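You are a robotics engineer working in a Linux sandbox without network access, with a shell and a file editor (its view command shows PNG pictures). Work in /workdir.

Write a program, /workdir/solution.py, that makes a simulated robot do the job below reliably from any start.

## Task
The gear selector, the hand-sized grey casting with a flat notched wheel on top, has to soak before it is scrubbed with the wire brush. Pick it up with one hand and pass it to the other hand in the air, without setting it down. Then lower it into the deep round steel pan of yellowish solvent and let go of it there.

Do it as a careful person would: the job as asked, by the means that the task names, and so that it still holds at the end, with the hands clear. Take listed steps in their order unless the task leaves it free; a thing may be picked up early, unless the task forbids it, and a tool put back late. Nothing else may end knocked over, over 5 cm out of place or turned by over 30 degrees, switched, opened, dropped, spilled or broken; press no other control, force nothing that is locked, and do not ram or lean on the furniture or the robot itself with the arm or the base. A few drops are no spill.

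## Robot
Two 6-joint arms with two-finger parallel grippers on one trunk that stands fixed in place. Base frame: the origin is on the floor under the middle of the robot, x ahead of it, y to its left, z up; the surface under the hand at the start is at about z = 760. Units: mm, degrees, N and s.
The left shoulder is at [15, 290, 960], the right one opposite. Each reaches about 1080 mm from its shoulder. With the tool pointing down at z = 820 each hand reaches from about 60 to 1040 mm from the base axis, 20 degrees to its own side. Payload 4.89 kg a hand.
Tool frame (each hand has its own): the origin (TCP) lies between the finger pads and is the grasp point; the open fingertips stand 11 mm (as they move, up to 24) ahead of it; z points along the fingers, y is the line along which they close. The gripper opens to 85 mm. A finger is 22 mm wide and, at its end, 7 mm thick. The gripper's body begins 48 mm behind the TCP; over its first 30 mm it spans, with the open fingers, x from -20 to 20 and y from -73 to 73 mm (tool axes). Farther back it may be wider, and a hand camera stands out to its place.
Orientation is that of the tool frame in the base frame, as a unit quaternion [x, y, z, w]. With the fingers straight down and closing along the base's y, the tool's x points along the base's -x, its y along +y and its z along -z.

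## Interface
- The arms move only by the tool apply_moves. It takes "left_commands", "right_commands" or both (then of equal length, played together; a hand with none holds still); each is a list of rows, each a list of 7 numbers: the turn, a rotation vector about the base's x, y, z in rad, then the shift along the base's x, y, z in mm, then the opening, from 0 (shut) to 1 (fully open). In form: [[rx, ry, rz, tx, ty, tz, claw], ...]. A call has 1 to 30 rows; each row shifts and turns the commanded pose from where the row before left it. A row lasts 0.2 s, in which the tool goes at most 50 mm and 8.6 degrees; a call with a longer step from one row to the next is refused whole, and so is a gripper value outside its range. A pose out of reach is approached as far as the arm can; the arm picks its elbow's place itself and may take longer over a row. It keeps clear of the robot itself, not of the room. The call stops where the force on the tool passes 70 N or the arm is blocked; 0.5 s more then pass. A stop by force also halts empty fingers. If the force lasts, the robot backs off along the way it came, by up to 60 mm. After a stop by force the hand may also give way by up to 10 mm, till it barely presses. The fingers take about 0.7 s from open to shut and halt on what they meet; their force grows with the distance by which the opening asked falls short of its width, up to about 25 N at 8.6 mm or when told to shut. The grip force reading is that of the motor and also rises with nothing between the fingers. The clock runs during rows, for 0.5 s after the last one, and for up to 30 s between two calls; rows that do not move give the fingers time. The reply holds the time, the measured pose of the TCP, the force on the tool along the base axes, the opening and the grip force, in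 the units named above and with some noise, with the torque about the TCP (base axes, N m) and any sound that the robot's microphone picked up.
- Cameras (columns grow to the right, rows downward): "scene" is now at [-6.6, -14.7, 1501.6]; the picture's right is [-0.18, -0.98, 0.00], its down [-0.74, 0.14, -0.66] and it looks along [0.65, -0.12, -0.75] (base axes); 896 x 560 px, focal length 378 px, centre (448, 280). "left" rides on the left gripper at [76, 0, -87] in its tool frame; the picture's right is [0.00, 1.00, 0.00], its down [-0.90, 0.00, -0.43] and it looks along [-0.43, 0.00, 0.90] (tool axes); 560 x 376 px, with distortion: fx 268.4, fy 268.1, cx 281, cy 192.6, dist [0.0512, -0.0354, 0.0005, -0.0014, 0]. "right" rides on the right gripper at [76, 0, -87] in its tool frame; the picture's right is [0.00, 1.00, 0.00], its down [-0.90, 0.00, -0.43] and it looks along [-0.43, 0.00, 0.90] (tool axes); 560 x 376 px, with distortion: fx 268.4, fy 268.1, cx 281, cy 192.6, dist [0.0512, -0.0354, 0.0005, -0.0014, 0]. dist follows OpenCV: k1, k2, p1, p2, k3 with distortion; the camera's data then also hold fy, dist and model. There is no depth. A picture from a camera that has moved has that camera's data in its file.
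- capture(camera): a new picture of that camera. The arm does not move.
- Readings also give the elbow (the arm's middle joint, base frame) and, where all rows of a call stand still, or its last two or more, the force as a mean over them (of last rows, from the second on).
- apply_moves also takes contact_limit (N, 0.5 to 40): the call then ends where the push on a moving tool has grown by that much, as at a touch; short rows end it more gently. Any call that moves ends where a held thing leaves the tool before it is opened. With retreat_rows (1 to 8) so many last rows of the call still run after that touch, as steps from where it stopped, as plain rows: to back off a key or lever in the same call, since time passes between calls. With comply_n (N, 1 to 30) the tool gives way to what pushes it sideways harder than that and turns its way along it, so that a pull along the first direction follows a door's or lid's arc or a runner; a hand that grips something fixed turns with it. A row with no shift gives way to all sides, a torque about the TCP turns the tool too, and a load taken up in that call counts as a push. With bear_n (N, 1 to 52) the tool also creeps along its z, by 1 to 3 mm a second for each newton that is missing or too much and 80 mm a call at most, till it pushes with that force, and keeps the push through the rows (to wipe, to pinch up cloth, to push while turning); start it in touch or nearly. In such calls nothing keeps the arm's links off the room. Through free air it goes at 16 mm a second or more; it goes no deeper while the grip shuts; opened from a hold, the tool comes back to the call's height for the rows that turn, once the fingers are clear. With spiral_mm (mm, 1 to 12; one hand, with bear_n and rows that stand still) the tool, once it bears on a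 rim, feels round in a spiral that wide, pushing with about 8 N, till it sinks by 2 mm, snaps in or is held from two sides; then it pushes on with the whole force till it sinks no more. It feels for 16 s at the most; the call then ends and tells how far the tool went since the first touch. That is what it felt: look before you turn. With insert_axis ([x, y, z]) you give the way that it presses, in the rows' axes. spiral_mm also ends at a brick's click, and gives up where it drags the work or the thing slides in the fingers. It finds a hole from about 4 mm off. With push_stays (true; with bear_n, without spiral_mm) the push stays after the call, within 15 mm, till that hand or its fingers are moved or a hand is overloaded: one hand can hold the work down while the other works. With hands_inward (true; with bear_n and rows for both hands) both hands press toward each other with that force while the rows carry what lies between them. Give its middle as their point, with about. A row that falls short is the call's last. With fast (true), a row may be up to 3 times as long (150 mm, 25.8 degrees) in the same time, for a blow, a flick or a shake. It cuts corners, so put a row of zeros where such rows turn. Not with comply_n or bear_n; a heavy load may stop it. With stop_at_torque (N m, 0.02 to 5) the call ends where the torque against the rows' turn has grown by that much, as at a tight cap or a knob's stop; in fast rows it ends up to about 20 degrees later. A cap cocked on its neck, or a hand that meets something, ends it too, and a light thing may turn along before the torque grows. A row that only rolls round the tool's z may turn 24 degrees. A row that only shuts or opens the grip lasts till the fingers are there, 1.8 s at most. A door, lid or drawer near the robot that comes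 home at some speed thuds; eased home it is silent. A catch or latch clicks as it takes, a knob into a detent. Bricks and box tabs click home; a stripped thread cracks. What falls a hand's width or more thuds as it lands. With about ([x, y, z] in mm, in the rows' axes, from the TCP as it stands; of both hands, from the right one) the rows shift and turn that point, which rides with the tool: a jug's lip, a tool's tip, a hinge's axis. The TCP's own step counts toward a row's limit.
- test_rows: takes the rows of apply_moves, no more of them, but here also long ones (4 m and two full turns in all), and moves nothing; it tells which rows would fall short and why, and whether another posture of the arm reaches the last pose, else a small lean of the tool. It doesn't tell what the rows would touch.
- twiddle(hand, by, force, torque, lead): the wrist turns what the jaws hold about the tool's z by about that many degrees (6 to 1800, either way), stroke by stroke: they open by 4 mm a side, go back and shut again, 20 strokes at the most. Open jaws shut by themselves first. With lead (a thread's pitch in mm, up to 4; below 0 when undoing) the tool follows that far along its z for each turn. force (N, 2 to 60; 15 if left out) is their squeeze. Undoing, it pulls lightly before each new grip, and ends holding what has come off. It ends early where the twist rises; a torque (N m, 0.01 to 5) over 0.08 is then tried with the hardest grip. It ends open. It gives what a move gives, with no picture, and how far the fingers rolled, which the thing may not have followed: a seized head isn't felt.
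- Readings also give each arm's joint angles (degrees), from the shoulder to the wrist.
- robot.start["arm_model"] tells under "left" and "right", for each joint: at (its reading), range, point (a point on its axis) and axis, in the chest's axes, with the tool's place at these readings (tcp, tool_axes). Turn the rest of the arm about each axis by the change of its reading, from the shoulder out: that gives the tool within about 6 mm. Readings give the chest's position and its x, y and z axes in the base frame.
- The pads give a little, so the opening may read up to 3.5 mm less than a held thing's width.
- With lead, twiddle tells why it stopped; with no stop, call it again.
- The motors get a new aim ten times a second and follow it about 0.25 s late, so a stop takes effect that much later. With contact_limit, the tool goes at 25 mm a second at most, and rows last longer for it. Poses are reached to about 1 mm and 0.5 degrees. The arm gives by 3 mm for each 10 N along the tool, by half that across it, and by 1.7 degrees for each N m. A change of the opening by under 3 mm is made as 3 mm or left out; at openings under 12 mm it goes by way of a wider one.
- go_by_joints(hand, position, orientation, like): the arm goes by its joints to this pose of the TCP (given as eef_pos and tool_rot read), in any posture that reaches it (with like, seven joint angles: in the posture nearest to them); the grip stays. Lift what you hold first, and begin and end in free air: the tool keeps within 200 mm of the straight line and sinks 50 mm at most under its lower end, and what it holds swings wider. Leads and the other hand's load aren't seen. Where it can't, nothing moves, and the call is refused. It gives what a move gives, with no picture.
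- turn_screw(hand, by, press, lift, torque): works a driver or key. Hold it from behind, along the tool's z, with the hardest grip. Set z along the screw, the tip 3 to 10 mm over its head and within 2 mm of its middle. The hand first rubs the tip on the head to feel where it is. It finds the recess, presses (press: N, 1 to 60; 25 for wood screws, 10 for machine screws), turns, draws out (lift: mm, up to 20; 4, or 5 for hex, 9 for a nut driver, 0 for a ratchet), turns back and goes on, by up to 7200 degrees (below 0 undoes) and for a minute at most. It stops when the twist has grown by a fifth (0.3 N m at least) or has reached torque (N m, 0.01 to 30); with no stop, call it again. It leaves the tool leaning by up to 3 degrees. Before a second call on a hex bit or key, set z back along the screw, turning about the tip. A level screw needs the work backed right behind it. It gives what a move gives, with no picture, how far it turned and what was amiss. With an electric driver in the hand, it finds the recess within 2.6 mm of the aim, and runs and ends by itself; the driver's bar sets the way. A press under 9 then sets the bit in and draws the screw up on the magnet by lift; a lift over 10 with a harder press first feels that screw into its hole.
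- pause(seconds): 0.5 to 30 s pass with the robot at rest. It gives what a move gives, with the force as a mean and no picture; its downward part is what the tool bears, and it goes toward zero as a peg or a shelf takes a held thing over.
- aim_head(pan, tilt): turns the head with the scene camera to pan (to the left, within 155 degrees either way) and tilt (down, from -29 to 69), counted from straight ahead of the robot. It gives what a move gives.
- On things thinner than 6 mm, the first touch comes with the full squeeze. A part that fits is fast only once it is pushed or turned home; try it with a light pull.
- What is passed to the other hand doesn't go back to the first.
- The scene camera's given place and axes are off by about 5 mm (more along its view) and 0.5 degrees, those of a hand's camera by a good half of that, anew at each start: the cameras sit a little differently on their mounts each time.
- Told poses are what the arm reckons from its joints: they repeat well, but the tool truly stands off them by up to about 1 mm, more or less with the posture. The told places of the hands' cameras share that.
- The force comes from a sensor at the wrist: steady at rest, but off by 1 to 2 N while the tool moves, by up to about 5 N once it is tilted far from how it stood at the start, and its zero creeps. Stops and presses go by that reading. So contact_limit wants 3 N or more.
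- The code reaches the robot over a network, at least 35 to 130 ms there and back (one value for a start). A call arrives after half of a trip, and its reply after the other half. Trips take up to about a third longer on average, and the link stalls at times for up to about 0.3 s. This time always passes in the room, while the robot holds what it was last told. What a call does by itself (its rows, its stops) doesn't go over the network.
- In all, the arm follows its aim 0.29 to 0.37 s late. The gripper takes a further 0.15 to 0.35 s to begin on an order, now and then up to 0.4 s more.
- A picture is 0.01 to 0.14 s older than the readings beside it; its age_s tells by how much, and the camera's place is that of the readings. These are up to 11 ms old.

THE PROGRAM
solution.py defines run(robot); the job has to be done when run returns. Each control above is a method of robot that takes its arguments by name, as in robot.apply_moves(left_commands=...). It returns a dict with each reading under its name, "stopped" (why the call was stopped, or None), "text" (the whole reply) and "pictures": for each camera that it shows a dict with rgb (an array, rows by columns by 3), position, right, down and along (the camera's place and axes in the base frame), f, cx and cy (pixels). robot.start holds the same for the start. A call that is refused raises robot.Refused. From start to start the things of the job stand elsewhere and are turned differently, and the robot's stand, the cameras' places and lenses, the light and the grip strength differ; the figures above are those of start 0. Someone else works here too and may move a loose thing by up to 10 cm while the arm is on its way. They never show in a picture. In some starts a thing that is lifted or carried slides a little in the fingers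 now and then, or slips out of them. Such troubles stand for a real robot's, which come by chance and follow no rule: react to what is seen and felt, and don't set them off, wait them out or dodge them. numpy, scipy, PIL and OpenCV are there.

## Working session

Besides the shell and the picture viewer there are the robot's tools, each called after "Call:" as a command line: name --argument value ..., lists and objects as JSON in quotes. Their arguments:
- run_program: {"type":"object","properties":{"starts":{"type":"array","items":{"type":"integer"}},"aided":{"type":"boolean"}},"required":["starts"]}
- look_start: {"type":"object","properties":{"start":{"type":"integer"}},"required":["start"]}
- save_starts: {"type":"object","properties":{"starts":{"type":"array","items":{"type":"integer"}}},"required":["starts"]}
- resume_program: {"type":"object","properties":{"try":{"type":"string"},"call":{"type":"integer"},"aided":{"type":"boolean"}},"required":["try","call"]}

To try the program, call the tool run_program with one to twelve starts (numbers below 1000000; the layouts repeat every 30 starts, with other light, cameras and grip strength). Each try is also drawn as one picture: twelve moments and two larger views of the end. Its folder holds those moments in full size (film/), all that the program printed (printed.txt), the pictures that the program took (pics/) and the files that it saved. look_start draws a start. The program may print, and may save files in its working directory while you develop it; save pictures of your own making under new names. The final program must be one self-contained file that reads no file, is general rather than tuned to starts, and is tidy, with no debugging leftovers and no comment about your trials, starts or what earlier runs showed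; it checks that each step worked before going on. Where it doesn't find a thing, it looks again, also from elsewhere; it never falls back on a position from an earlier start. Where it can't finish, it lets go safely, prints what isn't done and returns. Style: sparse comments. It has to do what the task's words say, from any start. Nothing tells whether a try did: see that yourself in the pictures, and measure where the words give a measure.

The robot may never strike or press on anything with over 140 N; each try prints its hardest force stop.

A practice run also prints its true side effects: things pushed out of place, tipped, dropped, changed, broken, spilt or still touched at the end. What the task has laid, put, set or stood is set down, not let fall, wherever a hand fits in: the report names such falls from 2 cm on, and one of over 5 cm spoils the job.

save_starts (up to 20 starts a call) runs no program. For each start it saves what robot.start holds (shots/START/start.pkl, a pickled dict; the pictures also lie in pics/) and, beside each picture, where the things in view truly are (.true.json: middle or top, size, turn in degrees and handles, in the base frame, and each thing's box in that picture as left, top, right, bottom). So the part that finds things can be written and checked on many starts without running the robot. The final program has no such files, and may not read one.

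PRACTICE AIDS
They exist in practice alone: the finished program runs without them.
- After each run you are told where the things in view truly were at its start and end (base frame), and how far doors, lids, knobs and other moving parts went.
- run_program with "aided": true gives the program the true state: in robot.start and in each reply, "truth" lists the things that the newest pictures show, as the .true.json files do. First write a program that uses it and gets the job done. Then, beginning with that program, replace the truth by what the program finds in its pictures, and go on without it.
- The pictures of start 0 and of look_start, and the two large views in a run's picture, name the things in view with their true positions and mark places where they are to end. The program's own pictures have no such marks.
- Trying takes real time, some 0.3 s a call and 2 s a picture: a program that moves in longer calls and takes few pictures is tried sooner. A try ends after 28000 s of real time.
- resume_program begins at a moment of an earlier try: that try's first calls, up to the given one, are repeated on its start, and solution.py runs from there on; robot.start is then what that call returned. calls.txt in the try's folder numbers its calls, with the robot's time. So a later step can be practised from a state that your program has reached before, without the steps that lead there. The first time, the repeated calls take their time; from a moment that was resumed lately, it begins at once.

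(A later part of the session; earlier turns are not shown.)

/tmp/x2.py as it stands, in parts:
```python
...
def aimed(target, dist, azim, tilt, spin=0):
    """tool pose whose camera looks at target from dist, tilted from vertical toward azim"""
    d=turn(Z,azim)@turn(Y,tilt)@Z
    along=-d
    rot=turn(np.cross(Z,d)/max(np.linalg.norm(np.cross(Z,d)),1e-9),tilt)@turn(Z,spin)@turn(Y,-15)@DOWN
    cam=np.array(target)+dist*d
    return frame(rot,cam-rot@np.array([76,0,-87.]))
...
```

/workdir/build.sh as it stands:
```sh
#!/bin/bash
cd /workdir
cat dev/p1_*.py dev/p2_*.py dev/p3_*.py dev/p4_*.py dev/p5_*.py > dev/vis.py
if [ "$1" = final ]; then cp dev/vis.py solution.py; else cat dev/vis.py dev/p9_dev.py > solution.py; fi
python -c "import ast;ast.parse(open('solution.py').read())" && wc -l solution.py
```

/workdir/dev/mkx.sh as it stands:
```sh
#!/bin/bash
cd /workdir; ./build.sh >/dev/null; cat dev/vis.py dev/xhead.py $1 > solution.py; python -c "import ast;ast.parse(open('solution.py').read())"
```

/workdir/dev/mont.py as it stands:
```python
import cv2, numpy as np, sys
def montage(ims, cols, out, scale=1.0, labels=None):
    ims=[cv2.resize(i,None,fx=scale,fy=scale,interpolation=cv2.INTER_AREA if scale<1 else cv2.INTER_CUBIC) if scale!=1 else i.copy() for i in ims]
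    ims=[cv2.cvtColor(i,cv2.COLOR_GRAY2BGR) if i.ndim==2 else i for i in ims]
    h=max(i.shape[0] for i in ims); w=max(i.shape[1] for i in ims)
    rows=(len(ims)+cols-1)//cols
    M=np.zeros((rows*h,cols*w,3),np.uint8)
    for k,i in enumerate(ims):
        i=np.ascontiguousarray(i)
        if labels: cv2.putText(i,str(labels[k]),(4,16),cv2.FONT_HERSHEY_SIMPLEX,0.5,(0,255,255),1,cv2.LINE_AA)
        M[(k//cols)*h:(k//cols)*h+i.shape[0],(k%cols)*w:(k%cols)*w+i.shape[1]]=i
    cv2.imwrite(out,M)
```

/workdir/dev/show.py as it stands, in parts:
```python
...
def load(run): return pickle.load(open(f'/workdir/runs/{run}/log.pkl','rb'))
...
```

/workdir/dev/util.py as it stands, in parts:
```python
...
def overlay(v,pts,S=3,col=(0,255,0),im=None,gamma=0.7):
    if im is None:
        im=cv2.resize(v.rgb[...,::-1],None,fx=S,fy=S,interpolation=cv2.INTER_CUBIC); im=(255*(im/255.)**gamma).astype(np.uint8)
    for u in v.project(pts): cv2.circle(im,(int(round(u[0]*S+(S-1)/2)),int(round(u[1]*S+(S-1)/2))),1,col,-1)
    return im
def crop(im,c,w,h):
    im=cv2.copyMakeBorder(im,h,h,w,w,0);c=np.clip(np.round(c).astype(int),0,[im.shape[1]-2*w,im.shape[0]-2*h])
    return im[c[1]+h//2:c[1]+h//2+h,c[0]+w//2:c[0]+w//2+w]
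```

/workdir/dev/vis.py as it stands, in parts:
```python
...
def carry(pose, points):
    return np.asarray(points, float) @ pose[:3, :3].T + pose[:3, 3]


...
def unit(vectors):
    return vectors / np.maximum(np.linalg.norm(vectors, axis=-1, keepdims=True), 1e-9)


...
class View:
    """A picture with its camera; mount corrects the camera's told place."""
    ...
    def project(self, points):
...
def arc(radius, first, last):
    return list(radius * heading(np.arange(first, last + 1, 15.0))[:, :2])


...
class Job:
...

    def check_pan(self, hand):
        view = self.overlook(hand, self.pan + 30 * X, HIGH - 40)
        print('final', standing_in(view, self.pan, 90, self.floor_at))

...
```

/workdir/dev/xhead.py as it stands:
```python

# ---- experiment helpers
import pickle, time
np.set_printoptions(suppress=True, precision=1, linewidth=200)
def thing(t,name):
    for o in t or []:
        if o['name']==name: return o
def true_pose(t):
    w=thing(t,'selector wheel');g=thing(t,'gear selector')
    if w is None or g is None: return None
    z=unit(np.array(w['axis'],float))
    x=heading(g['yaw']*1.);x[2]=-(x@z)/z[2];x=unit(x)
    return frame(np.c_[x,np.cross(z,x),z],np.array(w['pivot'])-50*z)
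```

View /workdir/view/a.png

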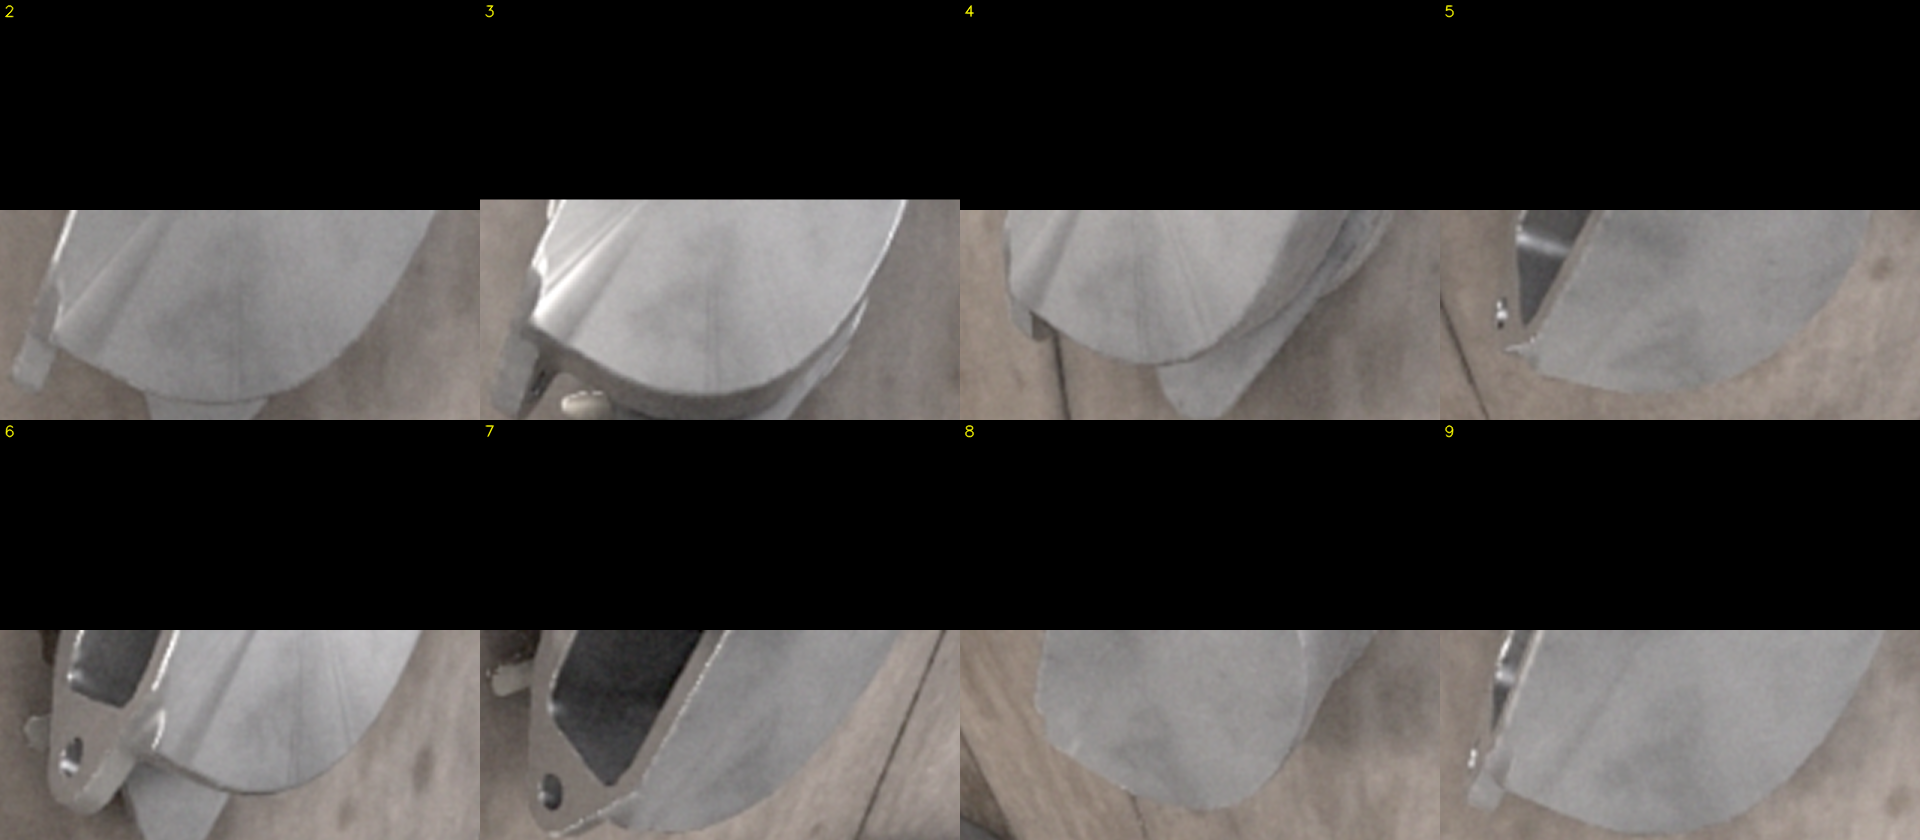

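View /workdir/view/b.png

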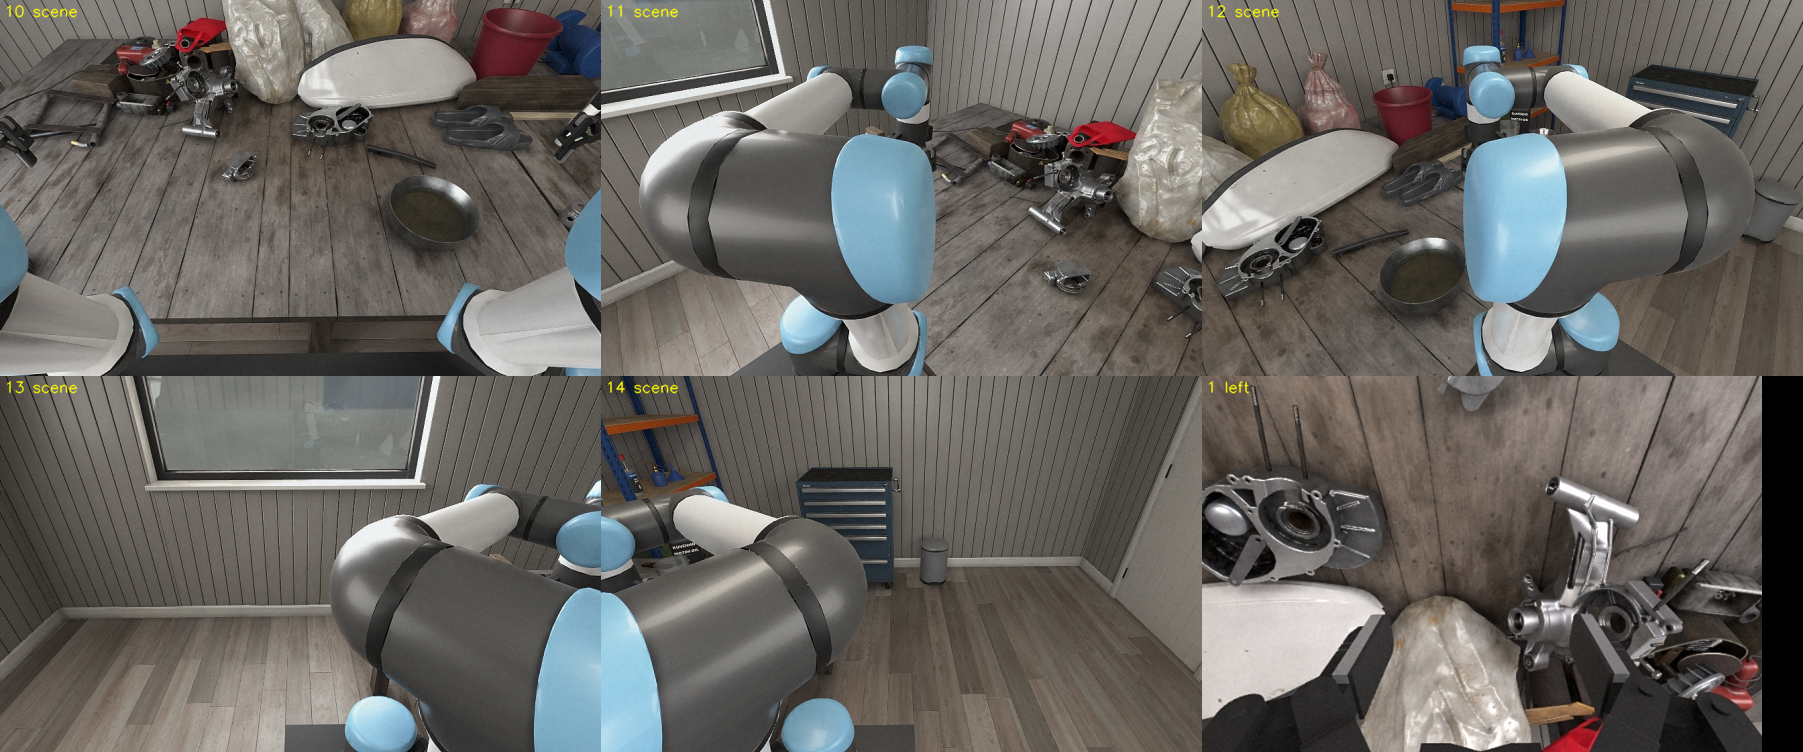

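```bash
cd /workdir && sed -i 's/turn(Y,-15)@DOWN/turn(Y,18)@DOWN/; s/^    for pan,tilt in.*/    for pan,tilt in ():/' /tmp/x2.py && sed -i 's/print(L.pose\[:3,3\],true_pose(r\[.truth.\]))/print(L.pose[:3,3])/' /tmp/x2.py && sed -i 's/\[(380,0,0),.*\]:/[(380,0,0),(220,0,0),(220,0,20),(220,90,30),(220,180,35),(220,270,30),(220,225,45),(220,135,45),(220,270,55)]:/' /tmp/x2.py && dev/mkx.sh /tmp/x2.py
```

```text
(no output)
```

Call:
resume_program --try "010_start1" --call 88 --aided true

```text
start 1: the program ran to its end; ended at 288 s after 23 calls; force stops 0; side effects: none; picture: runs/014_start1/film.png
truly, at the start (base frame, mm): gear selector middle [1029.0, 120.0, 788.0], turned 6.0 degrees; parts wash pan middle [521.0, -379.0, 798.0], turned -110.0 degrees; wire brush middle [794.0, -364.0, 775.0], turned 68.0 degrees
truly, at the end (base frame, mm): gear selector middle [732.0, 190.0, 793.0], turned 149.0 degrees; parts wash pan middle [521.0, -379.0, 798.0], turned -110.0 degrees; spark plug middle [350.0, 750.0, 810.0], turned -70.0 degrees; cylinder head middle [350.0, 750.0, 782.0], turned -70.0 degrees; piston middle [520.0, -810.0, 790.0], turned -60.0 degrees
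truly, parts that move: selector wheel turns from -36 (shut) to 36 (open) degrees: -0 at the start, -0 to -0 on the way, -0 at the end; lever roller turns from 0 (shut) to 360 (open) degrees: 38.8 at the start, 38.8 to 38.8 on the way, 38.8 at the end; roller lever turns from 0 (shut) to 18 (open) degrees: 0.1 at the start, 0.1 to 0.1 on the way, 0.1 at the end
[ 762.6  194.4 1064. ]
[777.7 190.2 903.3]
[746.1 210.2 881.9]
[777.9 247.6 888.5]
[704.2 189.7 909.2]
[758.2 140.2 888.7]
[713.8 127.2 892.6]
[713.7 253.2 892.9]
[700.2 131.1 855.7]
```

```bash
cd /workdir && python -c "
import sys;sys.path.insert(0,'dev')
from show import *
L=load('014_start1')
ims=[];
for l in L[1:10]:
    v=View(l['reply']['pictures']['left'],l['mount']);T=true_pose(l['reply']['truth'])
    S=3;im=overlay(v,np.zeros((0,3)),S)
    ims.append(crop(im,v.project(carry(T,(0,0,25)))*S,600,600))
montage(ims,3,'view/a.png',1,[str(k) for k in range(1,len(ims)+1)])
"
```

```text
(no output)
```

View /workdir/view/a.png

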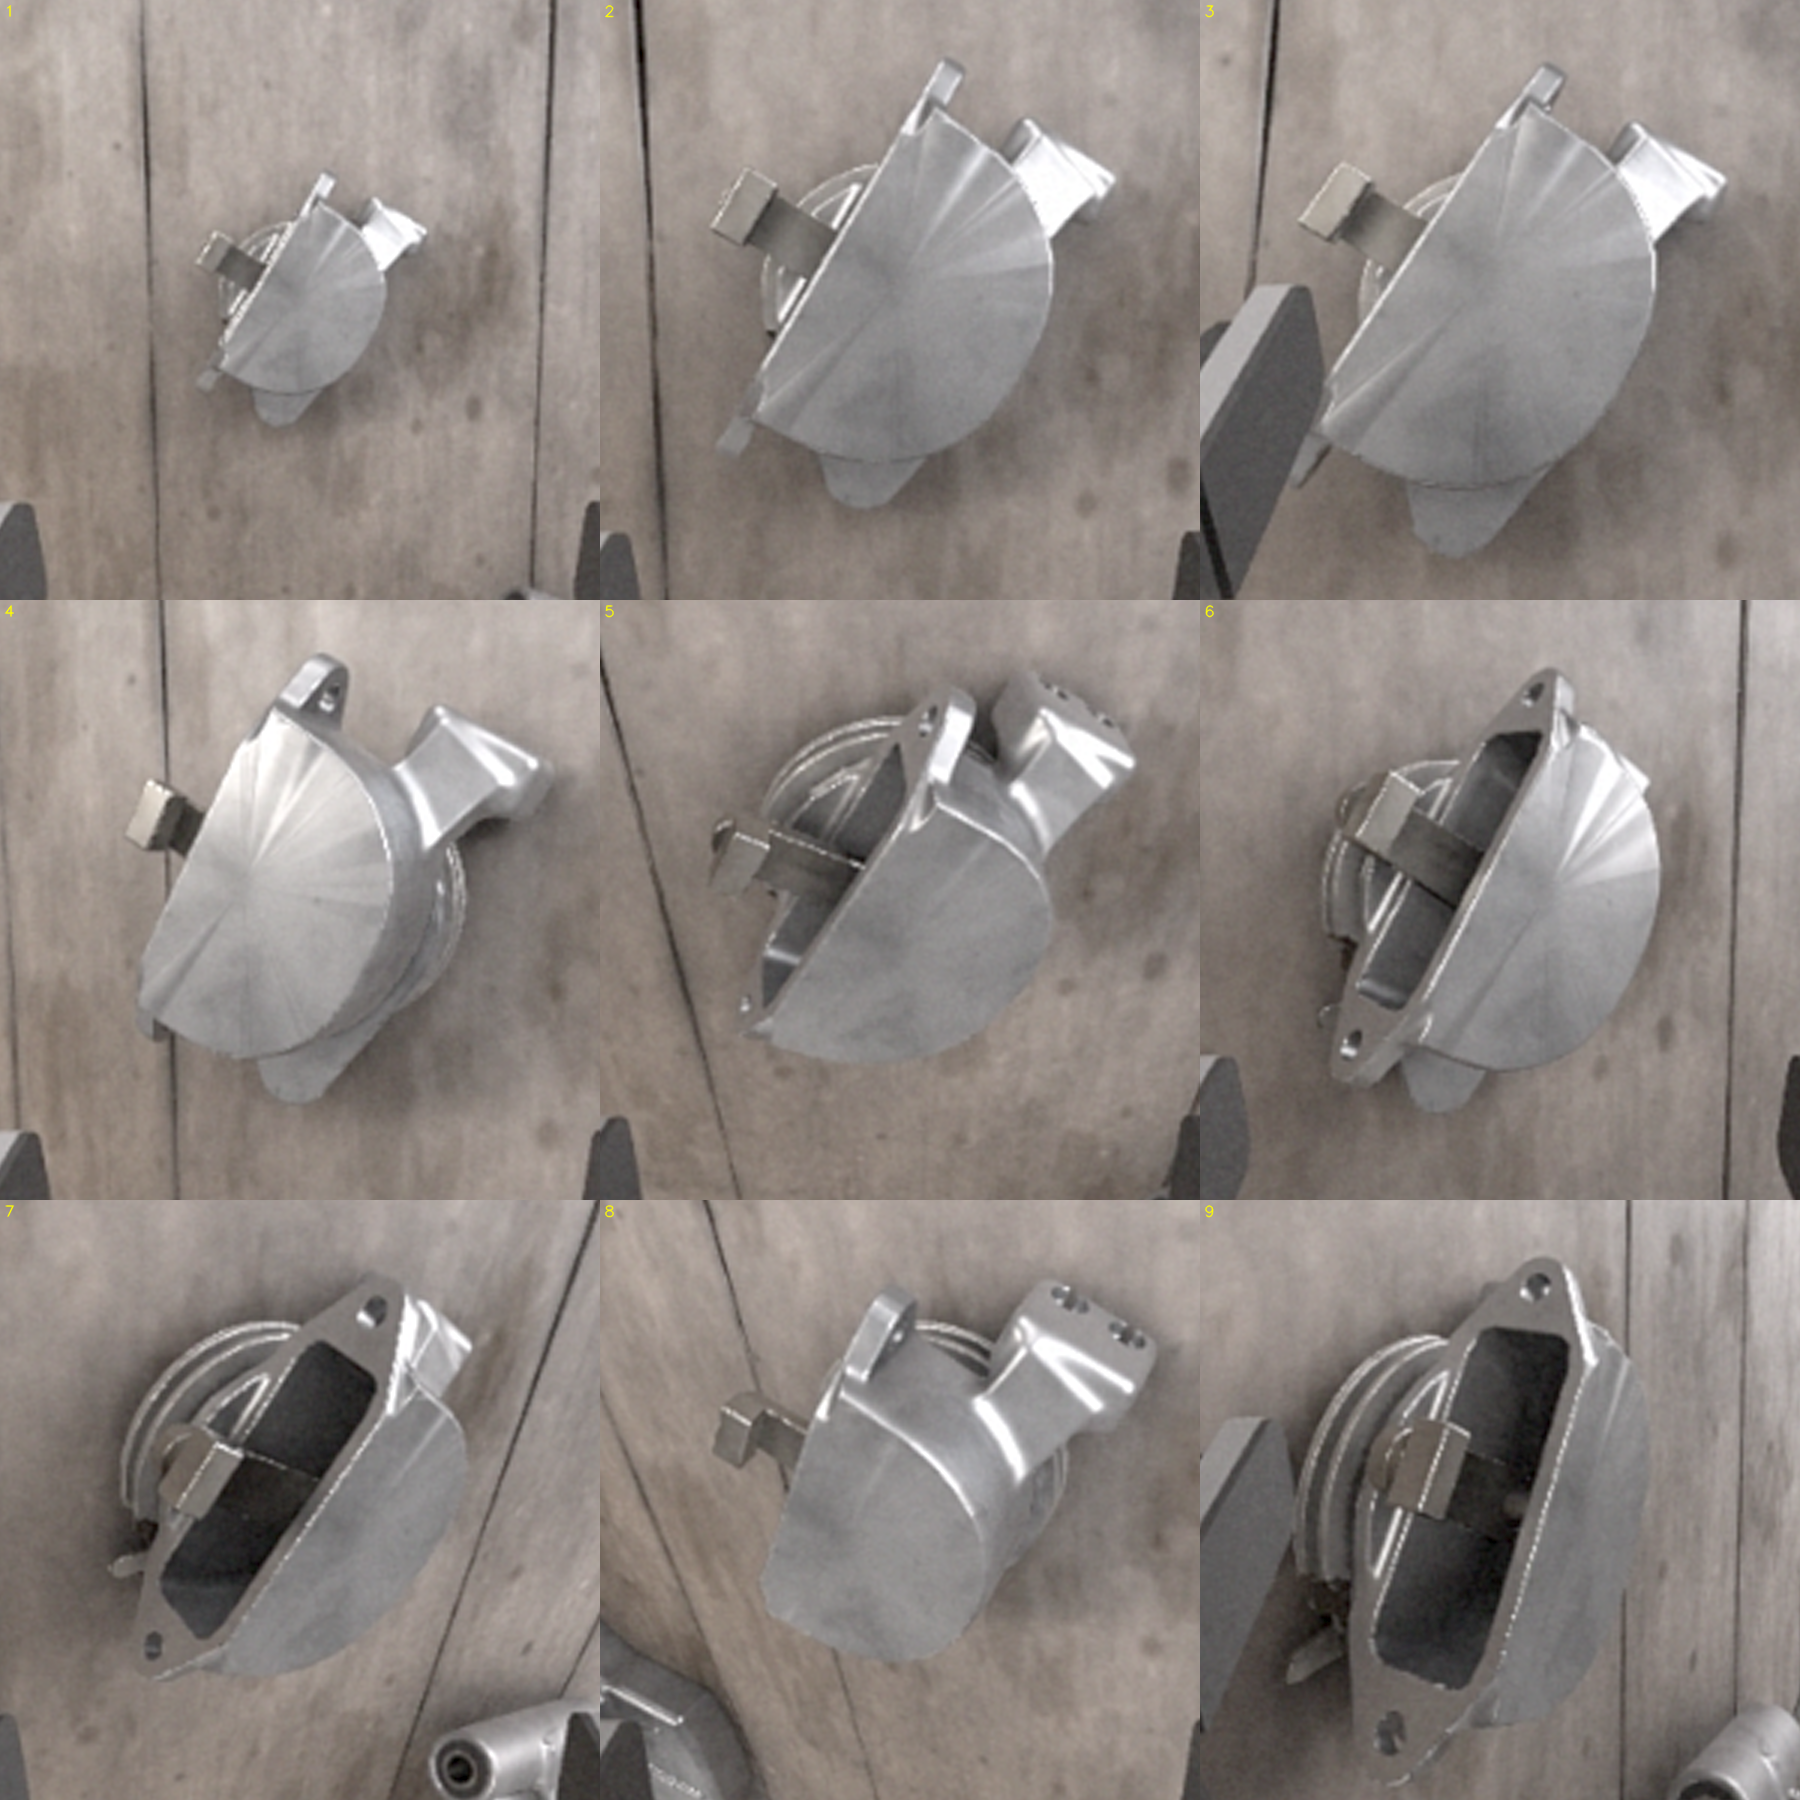

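```bash
cd /workdir && python -c "
import sys;sys.path.insert(0,'dev')
from show import *
ims=[]
def chroma(rgb):
    c=np.log(cv2.GaussianBlur(rgb.astype(np.float32),(0,0),1.0)+8)
    a=c[...,0]-0.5*(c[...,1]+c[...,2])
    return np.repeat(np.clip((a-np.median(a))*700+170,0,255).astype(np.uint8)[...,None],3,2)
L=load('014_start1')
for k in (1,2,7): ims.append(chroma(L[k]['reply']['pictures']['left']['rgb']))
for r in ('010_start0','010_start12','010_start15','010_start2','010_start22','010_start27','010_start9'):
    L=load(r)
    ps=[l['reply']['pictures']['left'] for l in L if l['call']=='capture' and 'left' in l['reply']['pictures'] and 'overlook' in l['where']]
    if ps: ims.append(chroma(ps[-1]['rgb']))
for i in (3,8): 
    s=pickle.load(open(f'shots/{i}/start.pkl','rb'));ims.append(chroma(s['pictures']['scene']['rgb'])[100:476,100:660])
montage(ims,3,'view/a.png',1,[str(k) for k in range(1,len(ims)+1)])
"
```

```text
(no output)
```

View /workdir/view/a.png

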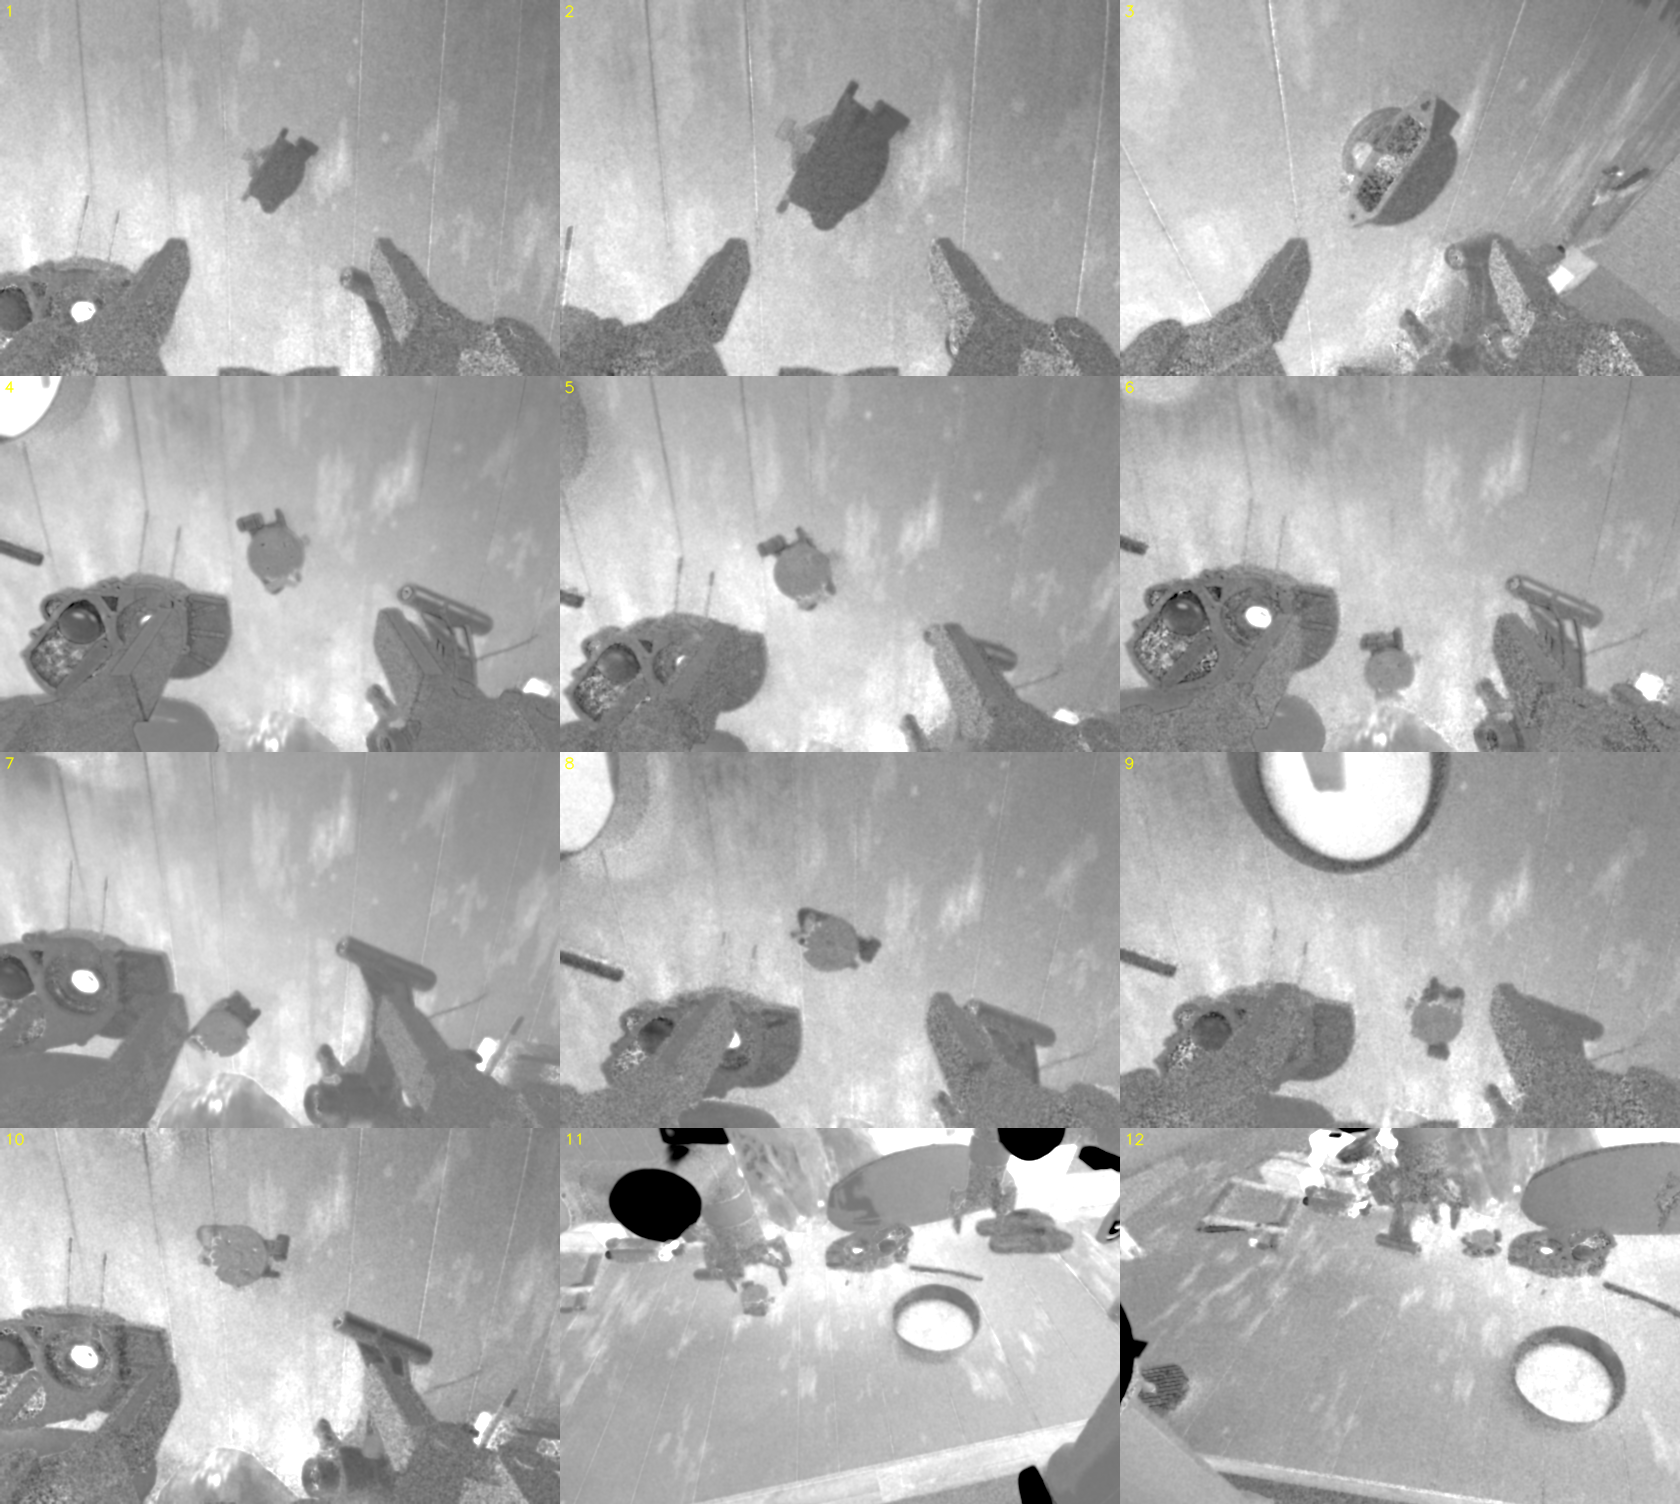

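```bash
cd /workdir && cat > dev/solid.py <<'E'
from util import *
def slab(corners, low, high): return np.array([[x,y,z] for z in (low,high) for x,y in corners],float)
def box(x0,x1,y0,y1,low,high): return slab([(x0,y0),(x1,y0),(x1,y1),(x0,y1)],low,high)
SOLIDS=dict(
 foot=slab([(41.5, -23), *(np.array(arc(1, 0, 180)) * (41.5, 37.5) - (0, 5)), (-41.5, -23)], 0, 38),
 plate=slab([*arc(34.5, -155, 100), (-25, 32.5), (-52, 29), (-58, 25), (-60, 18), (-48, 0)], 38, 42),
 flange=np.vstack([box(-59,59,-23,-17,17,25),box(-36,36,-23,-17,0,42)]),
 arm=box(-7,7,-53,-23,23,27), knob=box(-9,9,-53,-44,11,29),
 block=box(46,62,3.5,37.5,33,57), bracket=box(30,46,12,28,24,44),
 wheel=slab(arc(38.6,0,345),45,54.8), clamp=box(4,20,-27,-18,55,63),
 lever=slab([(-37, 27), (-43, 29), (-48, 26), (-45, 0), (-52, -13), (-47, -16), (-35, 0)], 56, 62))
def draw(v,T,S=3,size=600,solids=None):
    im=overlay(v,np.zeros((0,3)),S)
    for k,(n,p) in enumerate((solids or SOLIDS).items()):
        h=cv2.convexHull(((v.project(carry(T,p))*S+(S-1)/2)*16).astype(np.int32))
        cv2.polylines(im,[h],True,[(0,255,0),(0,0,255),(255,0,0),(0,255,255),(255,0,255),(255,255,0)][k%6],1,cv2.LINE_AA,4)
    return crop(im,v.project(carry(T,(0,0,25)))*S,size,size)
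E
python -c "
import sys;sys.path.insert(0,'dev')
from show import *
from solid import *
L=load('014_start1')
ims=[];
for l in [L[k] for k in (2,4,5,6,8,9)]:
    v=View(l['reply']['pictures']['left'],l['mount']);T=true_pose(l['reply']['truth'])
    ims.append(draw(v,T))
montage(ims,3,'view/a.png',1,[str(k) for k in range(1,len(ims)+1)])
"
```

```text
(no output)
```

View /workdir/view/a.png

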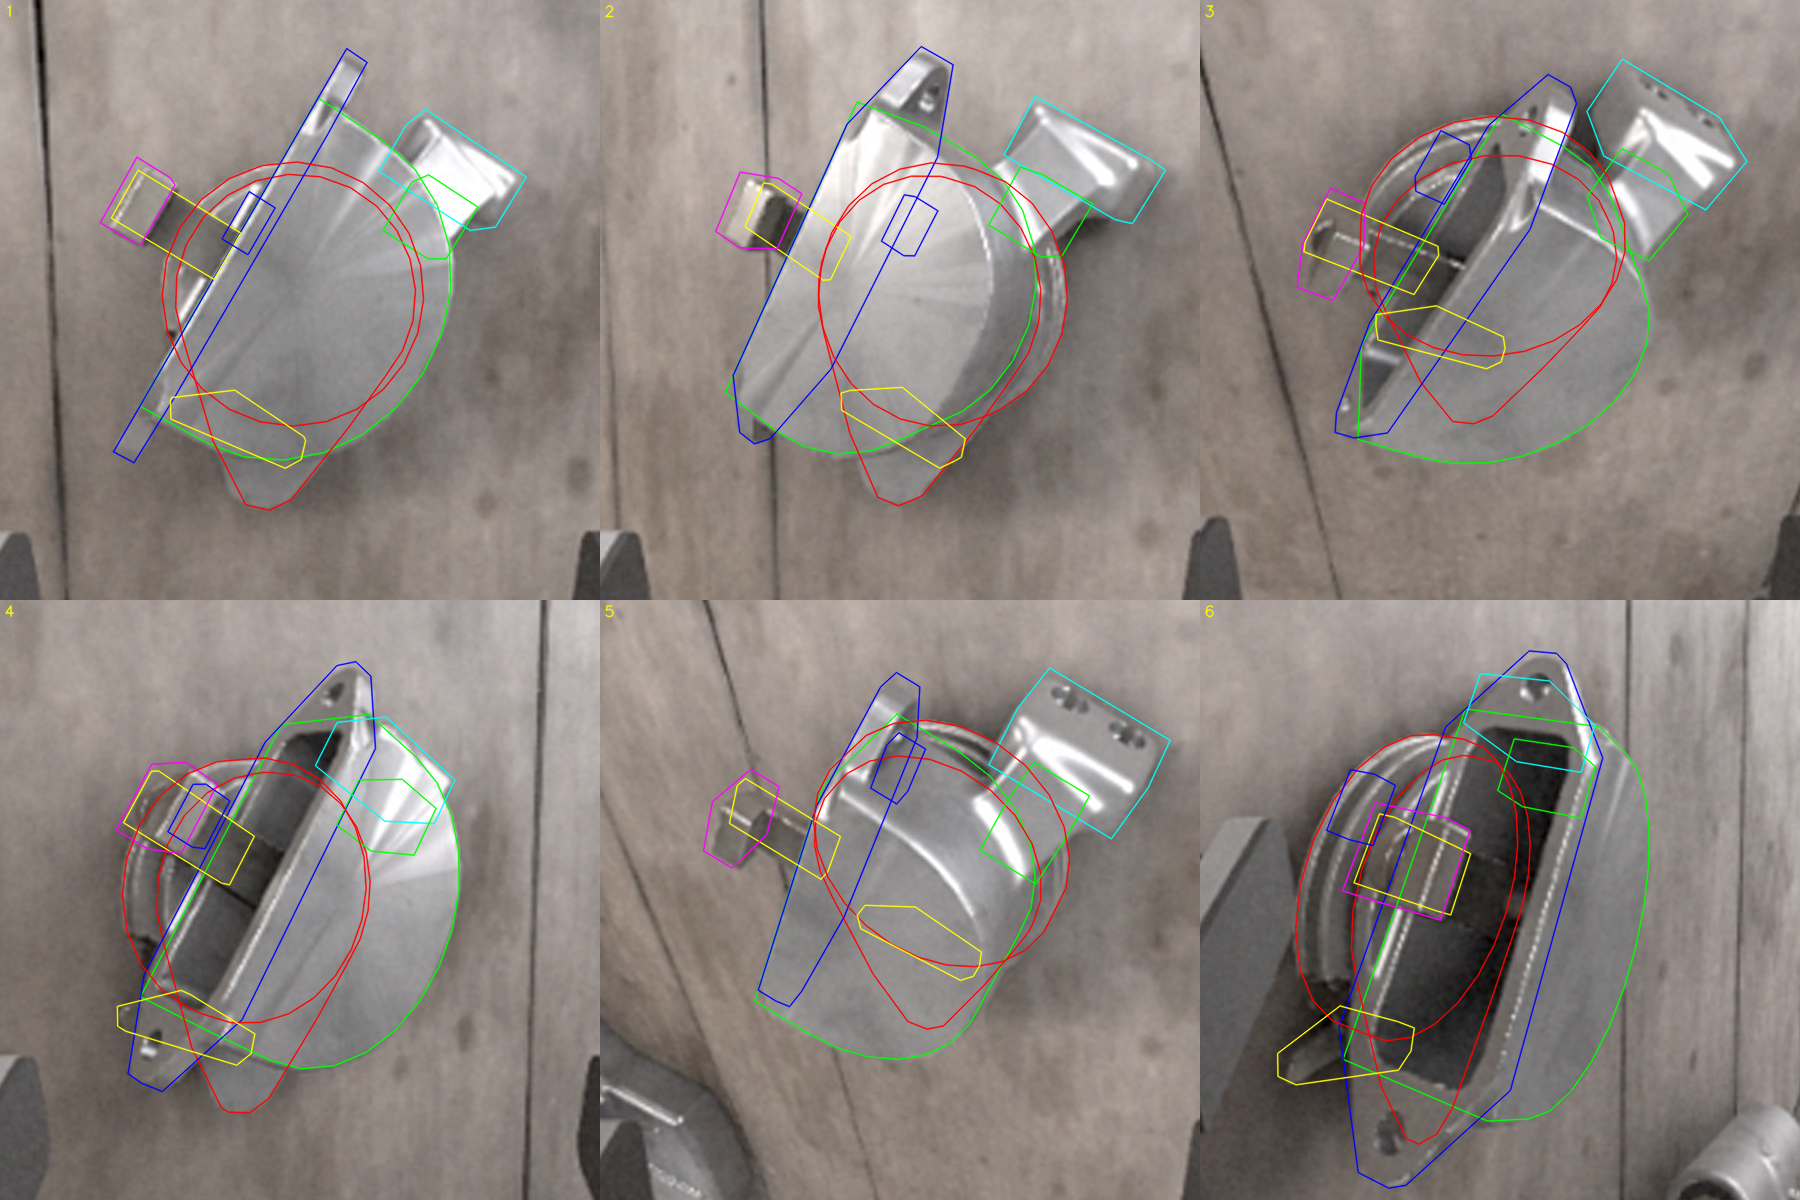

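```bash
cd /workdir && cat > /tmp/stable.py <<'E'
import sys;sys.path.insert(0,'/workdir/dev')
from solid import *
from scipy.spatial import ConvexHull
P=np.vstack(list(SOLIDS.values()));P=P[ConvexHull(P).vertices]
for com in [(0,2,30),(2,3,35),(0,0,38)]:
    com=np.array(com,float)
    # quasi-static descent of COM height over directions
    rng=np.random.default_rng(0);ups=unit(rng.normal(size=(1500,3)))
    def h(u): return (com@u.T)-(P@u.T).min(0)
    for step in [0.05]*150+[0.02]*100+[0.005]*100+[0.001]*60:
        c=unit(ups+step*rng.normal(size=ups.shape));b=h(c)<h(ups);ups[b]=c[b]
    cl=[]
    for u in ups:
        for c in cl:
            if c[0]@u>0.995: c[1]+=1;break
        else: cl.append([u,1])
    print(com)
    for u,n in sorted(cl,key=lambda c:-c[1]):
        if n>5: print('  ',u.round(2),n/15,'h',h(u[None]).round(1),'tilt',np.degrees(np.arccos(u[2])).round())
E
python /tmp/stable.py
```

```text
[ 0.  2. 30.]
   [-0.  0.  1.] 34.0 h [30.] tilt 0.0
   [-0.04 -0.08 -1.  ] 30.0 h [32.2] tilt 175.0
   [ 0.12 -0.98  0.13] 22.4 h [34.] tilt 82.0
   [-0.5   0.78 -0.39] 6.466666666666667 h [46.7] tilt 113.0
   [ 0.34  0.81 -0.48] 2.3333333333333335 h [47.1] tilt 119.0
   [ 0.97  0.11 -0.21] 1.9333333333333333 h [59.] tilt 102.0
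   [-0.54  0.7  -0.47] 1.5333333333333334 h [46.8] tilt 118.0
   [-0.34  0.81 -0.48] 0.4666666666666667 h [47.1] tilt 119.0
[ 2.  3. 35.]
   [-0.04 -0.08 -1.  ] 37.13333333333333 h [27.1] tilt 175.0
   [-0.  0.  1.] 26.933333333333334 h [35.] tilt 0.0
   [ 0.12 -0.98  0.13] 18.6 h [33.9] tilt 82.0
   [-0.55  0.66 -0.51] 7.733333333333333 h [44.] tilt 121.0
   [ 0.02 -0.99  0.13] 5.333333333333333 h [34.] tilt 82.0
   [ 0.97  0.11 -0.21] 2.066666666666667 h [60.] tilt 102.0
   [-0.99  0.11 -0.  ] 1.4666666666666666 h [59.6] tilt 90.0
[ 0.  0. 38.]
   [-0.04 -0.08 -1.  ] 46.06666666666667 h [24.4] tilt 175.0
   [ 0. -0.  1.] 24.2 h [38.] tilt 0.0
   [ 0.13 -0.98  0.13] 21.0 h [37.] tilt 83.0
   [-0.53  0.69 -0.5 ] 3.6 h [41.6] tilt 120.0
   [ 0.97  0.11 -0.21] 2.066666666666667 h [57.1] tilt 102.0
   [-0.99  0.11  0.  ] 1.3333333333333333 h [61.2] tilt 90.0
   [0.49 0.71 0.5 ] 0.4666666666666667 h [55.8] tilt 60.0
   [-0.49  0.71  0.5 ] 0.4666666666666667 h [55.8] tilt 60.0
```

```bash
cd /workdir && cat > /tmp/t1.py <<'E'
import sys;sys.path.insert(0,'/workdir/dev')
from show import *
ims=[];lab=[]
def chroma(rgb):
    c=np.log(cv2.GaussianBlur(rgb.astype(np.float32),(0,0),1.0)+8)
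    a=c[...,0]-c[...,2]
    return np.repeat(np.clip((a-np.median(a))*250+110,0,255).astype(np.uint8)[...,None],3,2)
for r in ('010_start12','010_start15','010_start27'):
    L=load(r);st={}
    for k,l in enumerate(L):
        st.update(l['reply'])
        if l['call']=='capture' and 'right' in l['reply']['pictures'] and any(w in l['where'] for w in('hover','check_pan')):
            p=l['reply']['pictures']['right'];ims.append(chroma(p['rgb']));lab.append(f'{r} {k} z{st["right_eef_pos"][2]}')
montage(ims[:12],3,'view/a.png',1,lab)
E
python /tmp/t1.py
```

```text
(no output)
```

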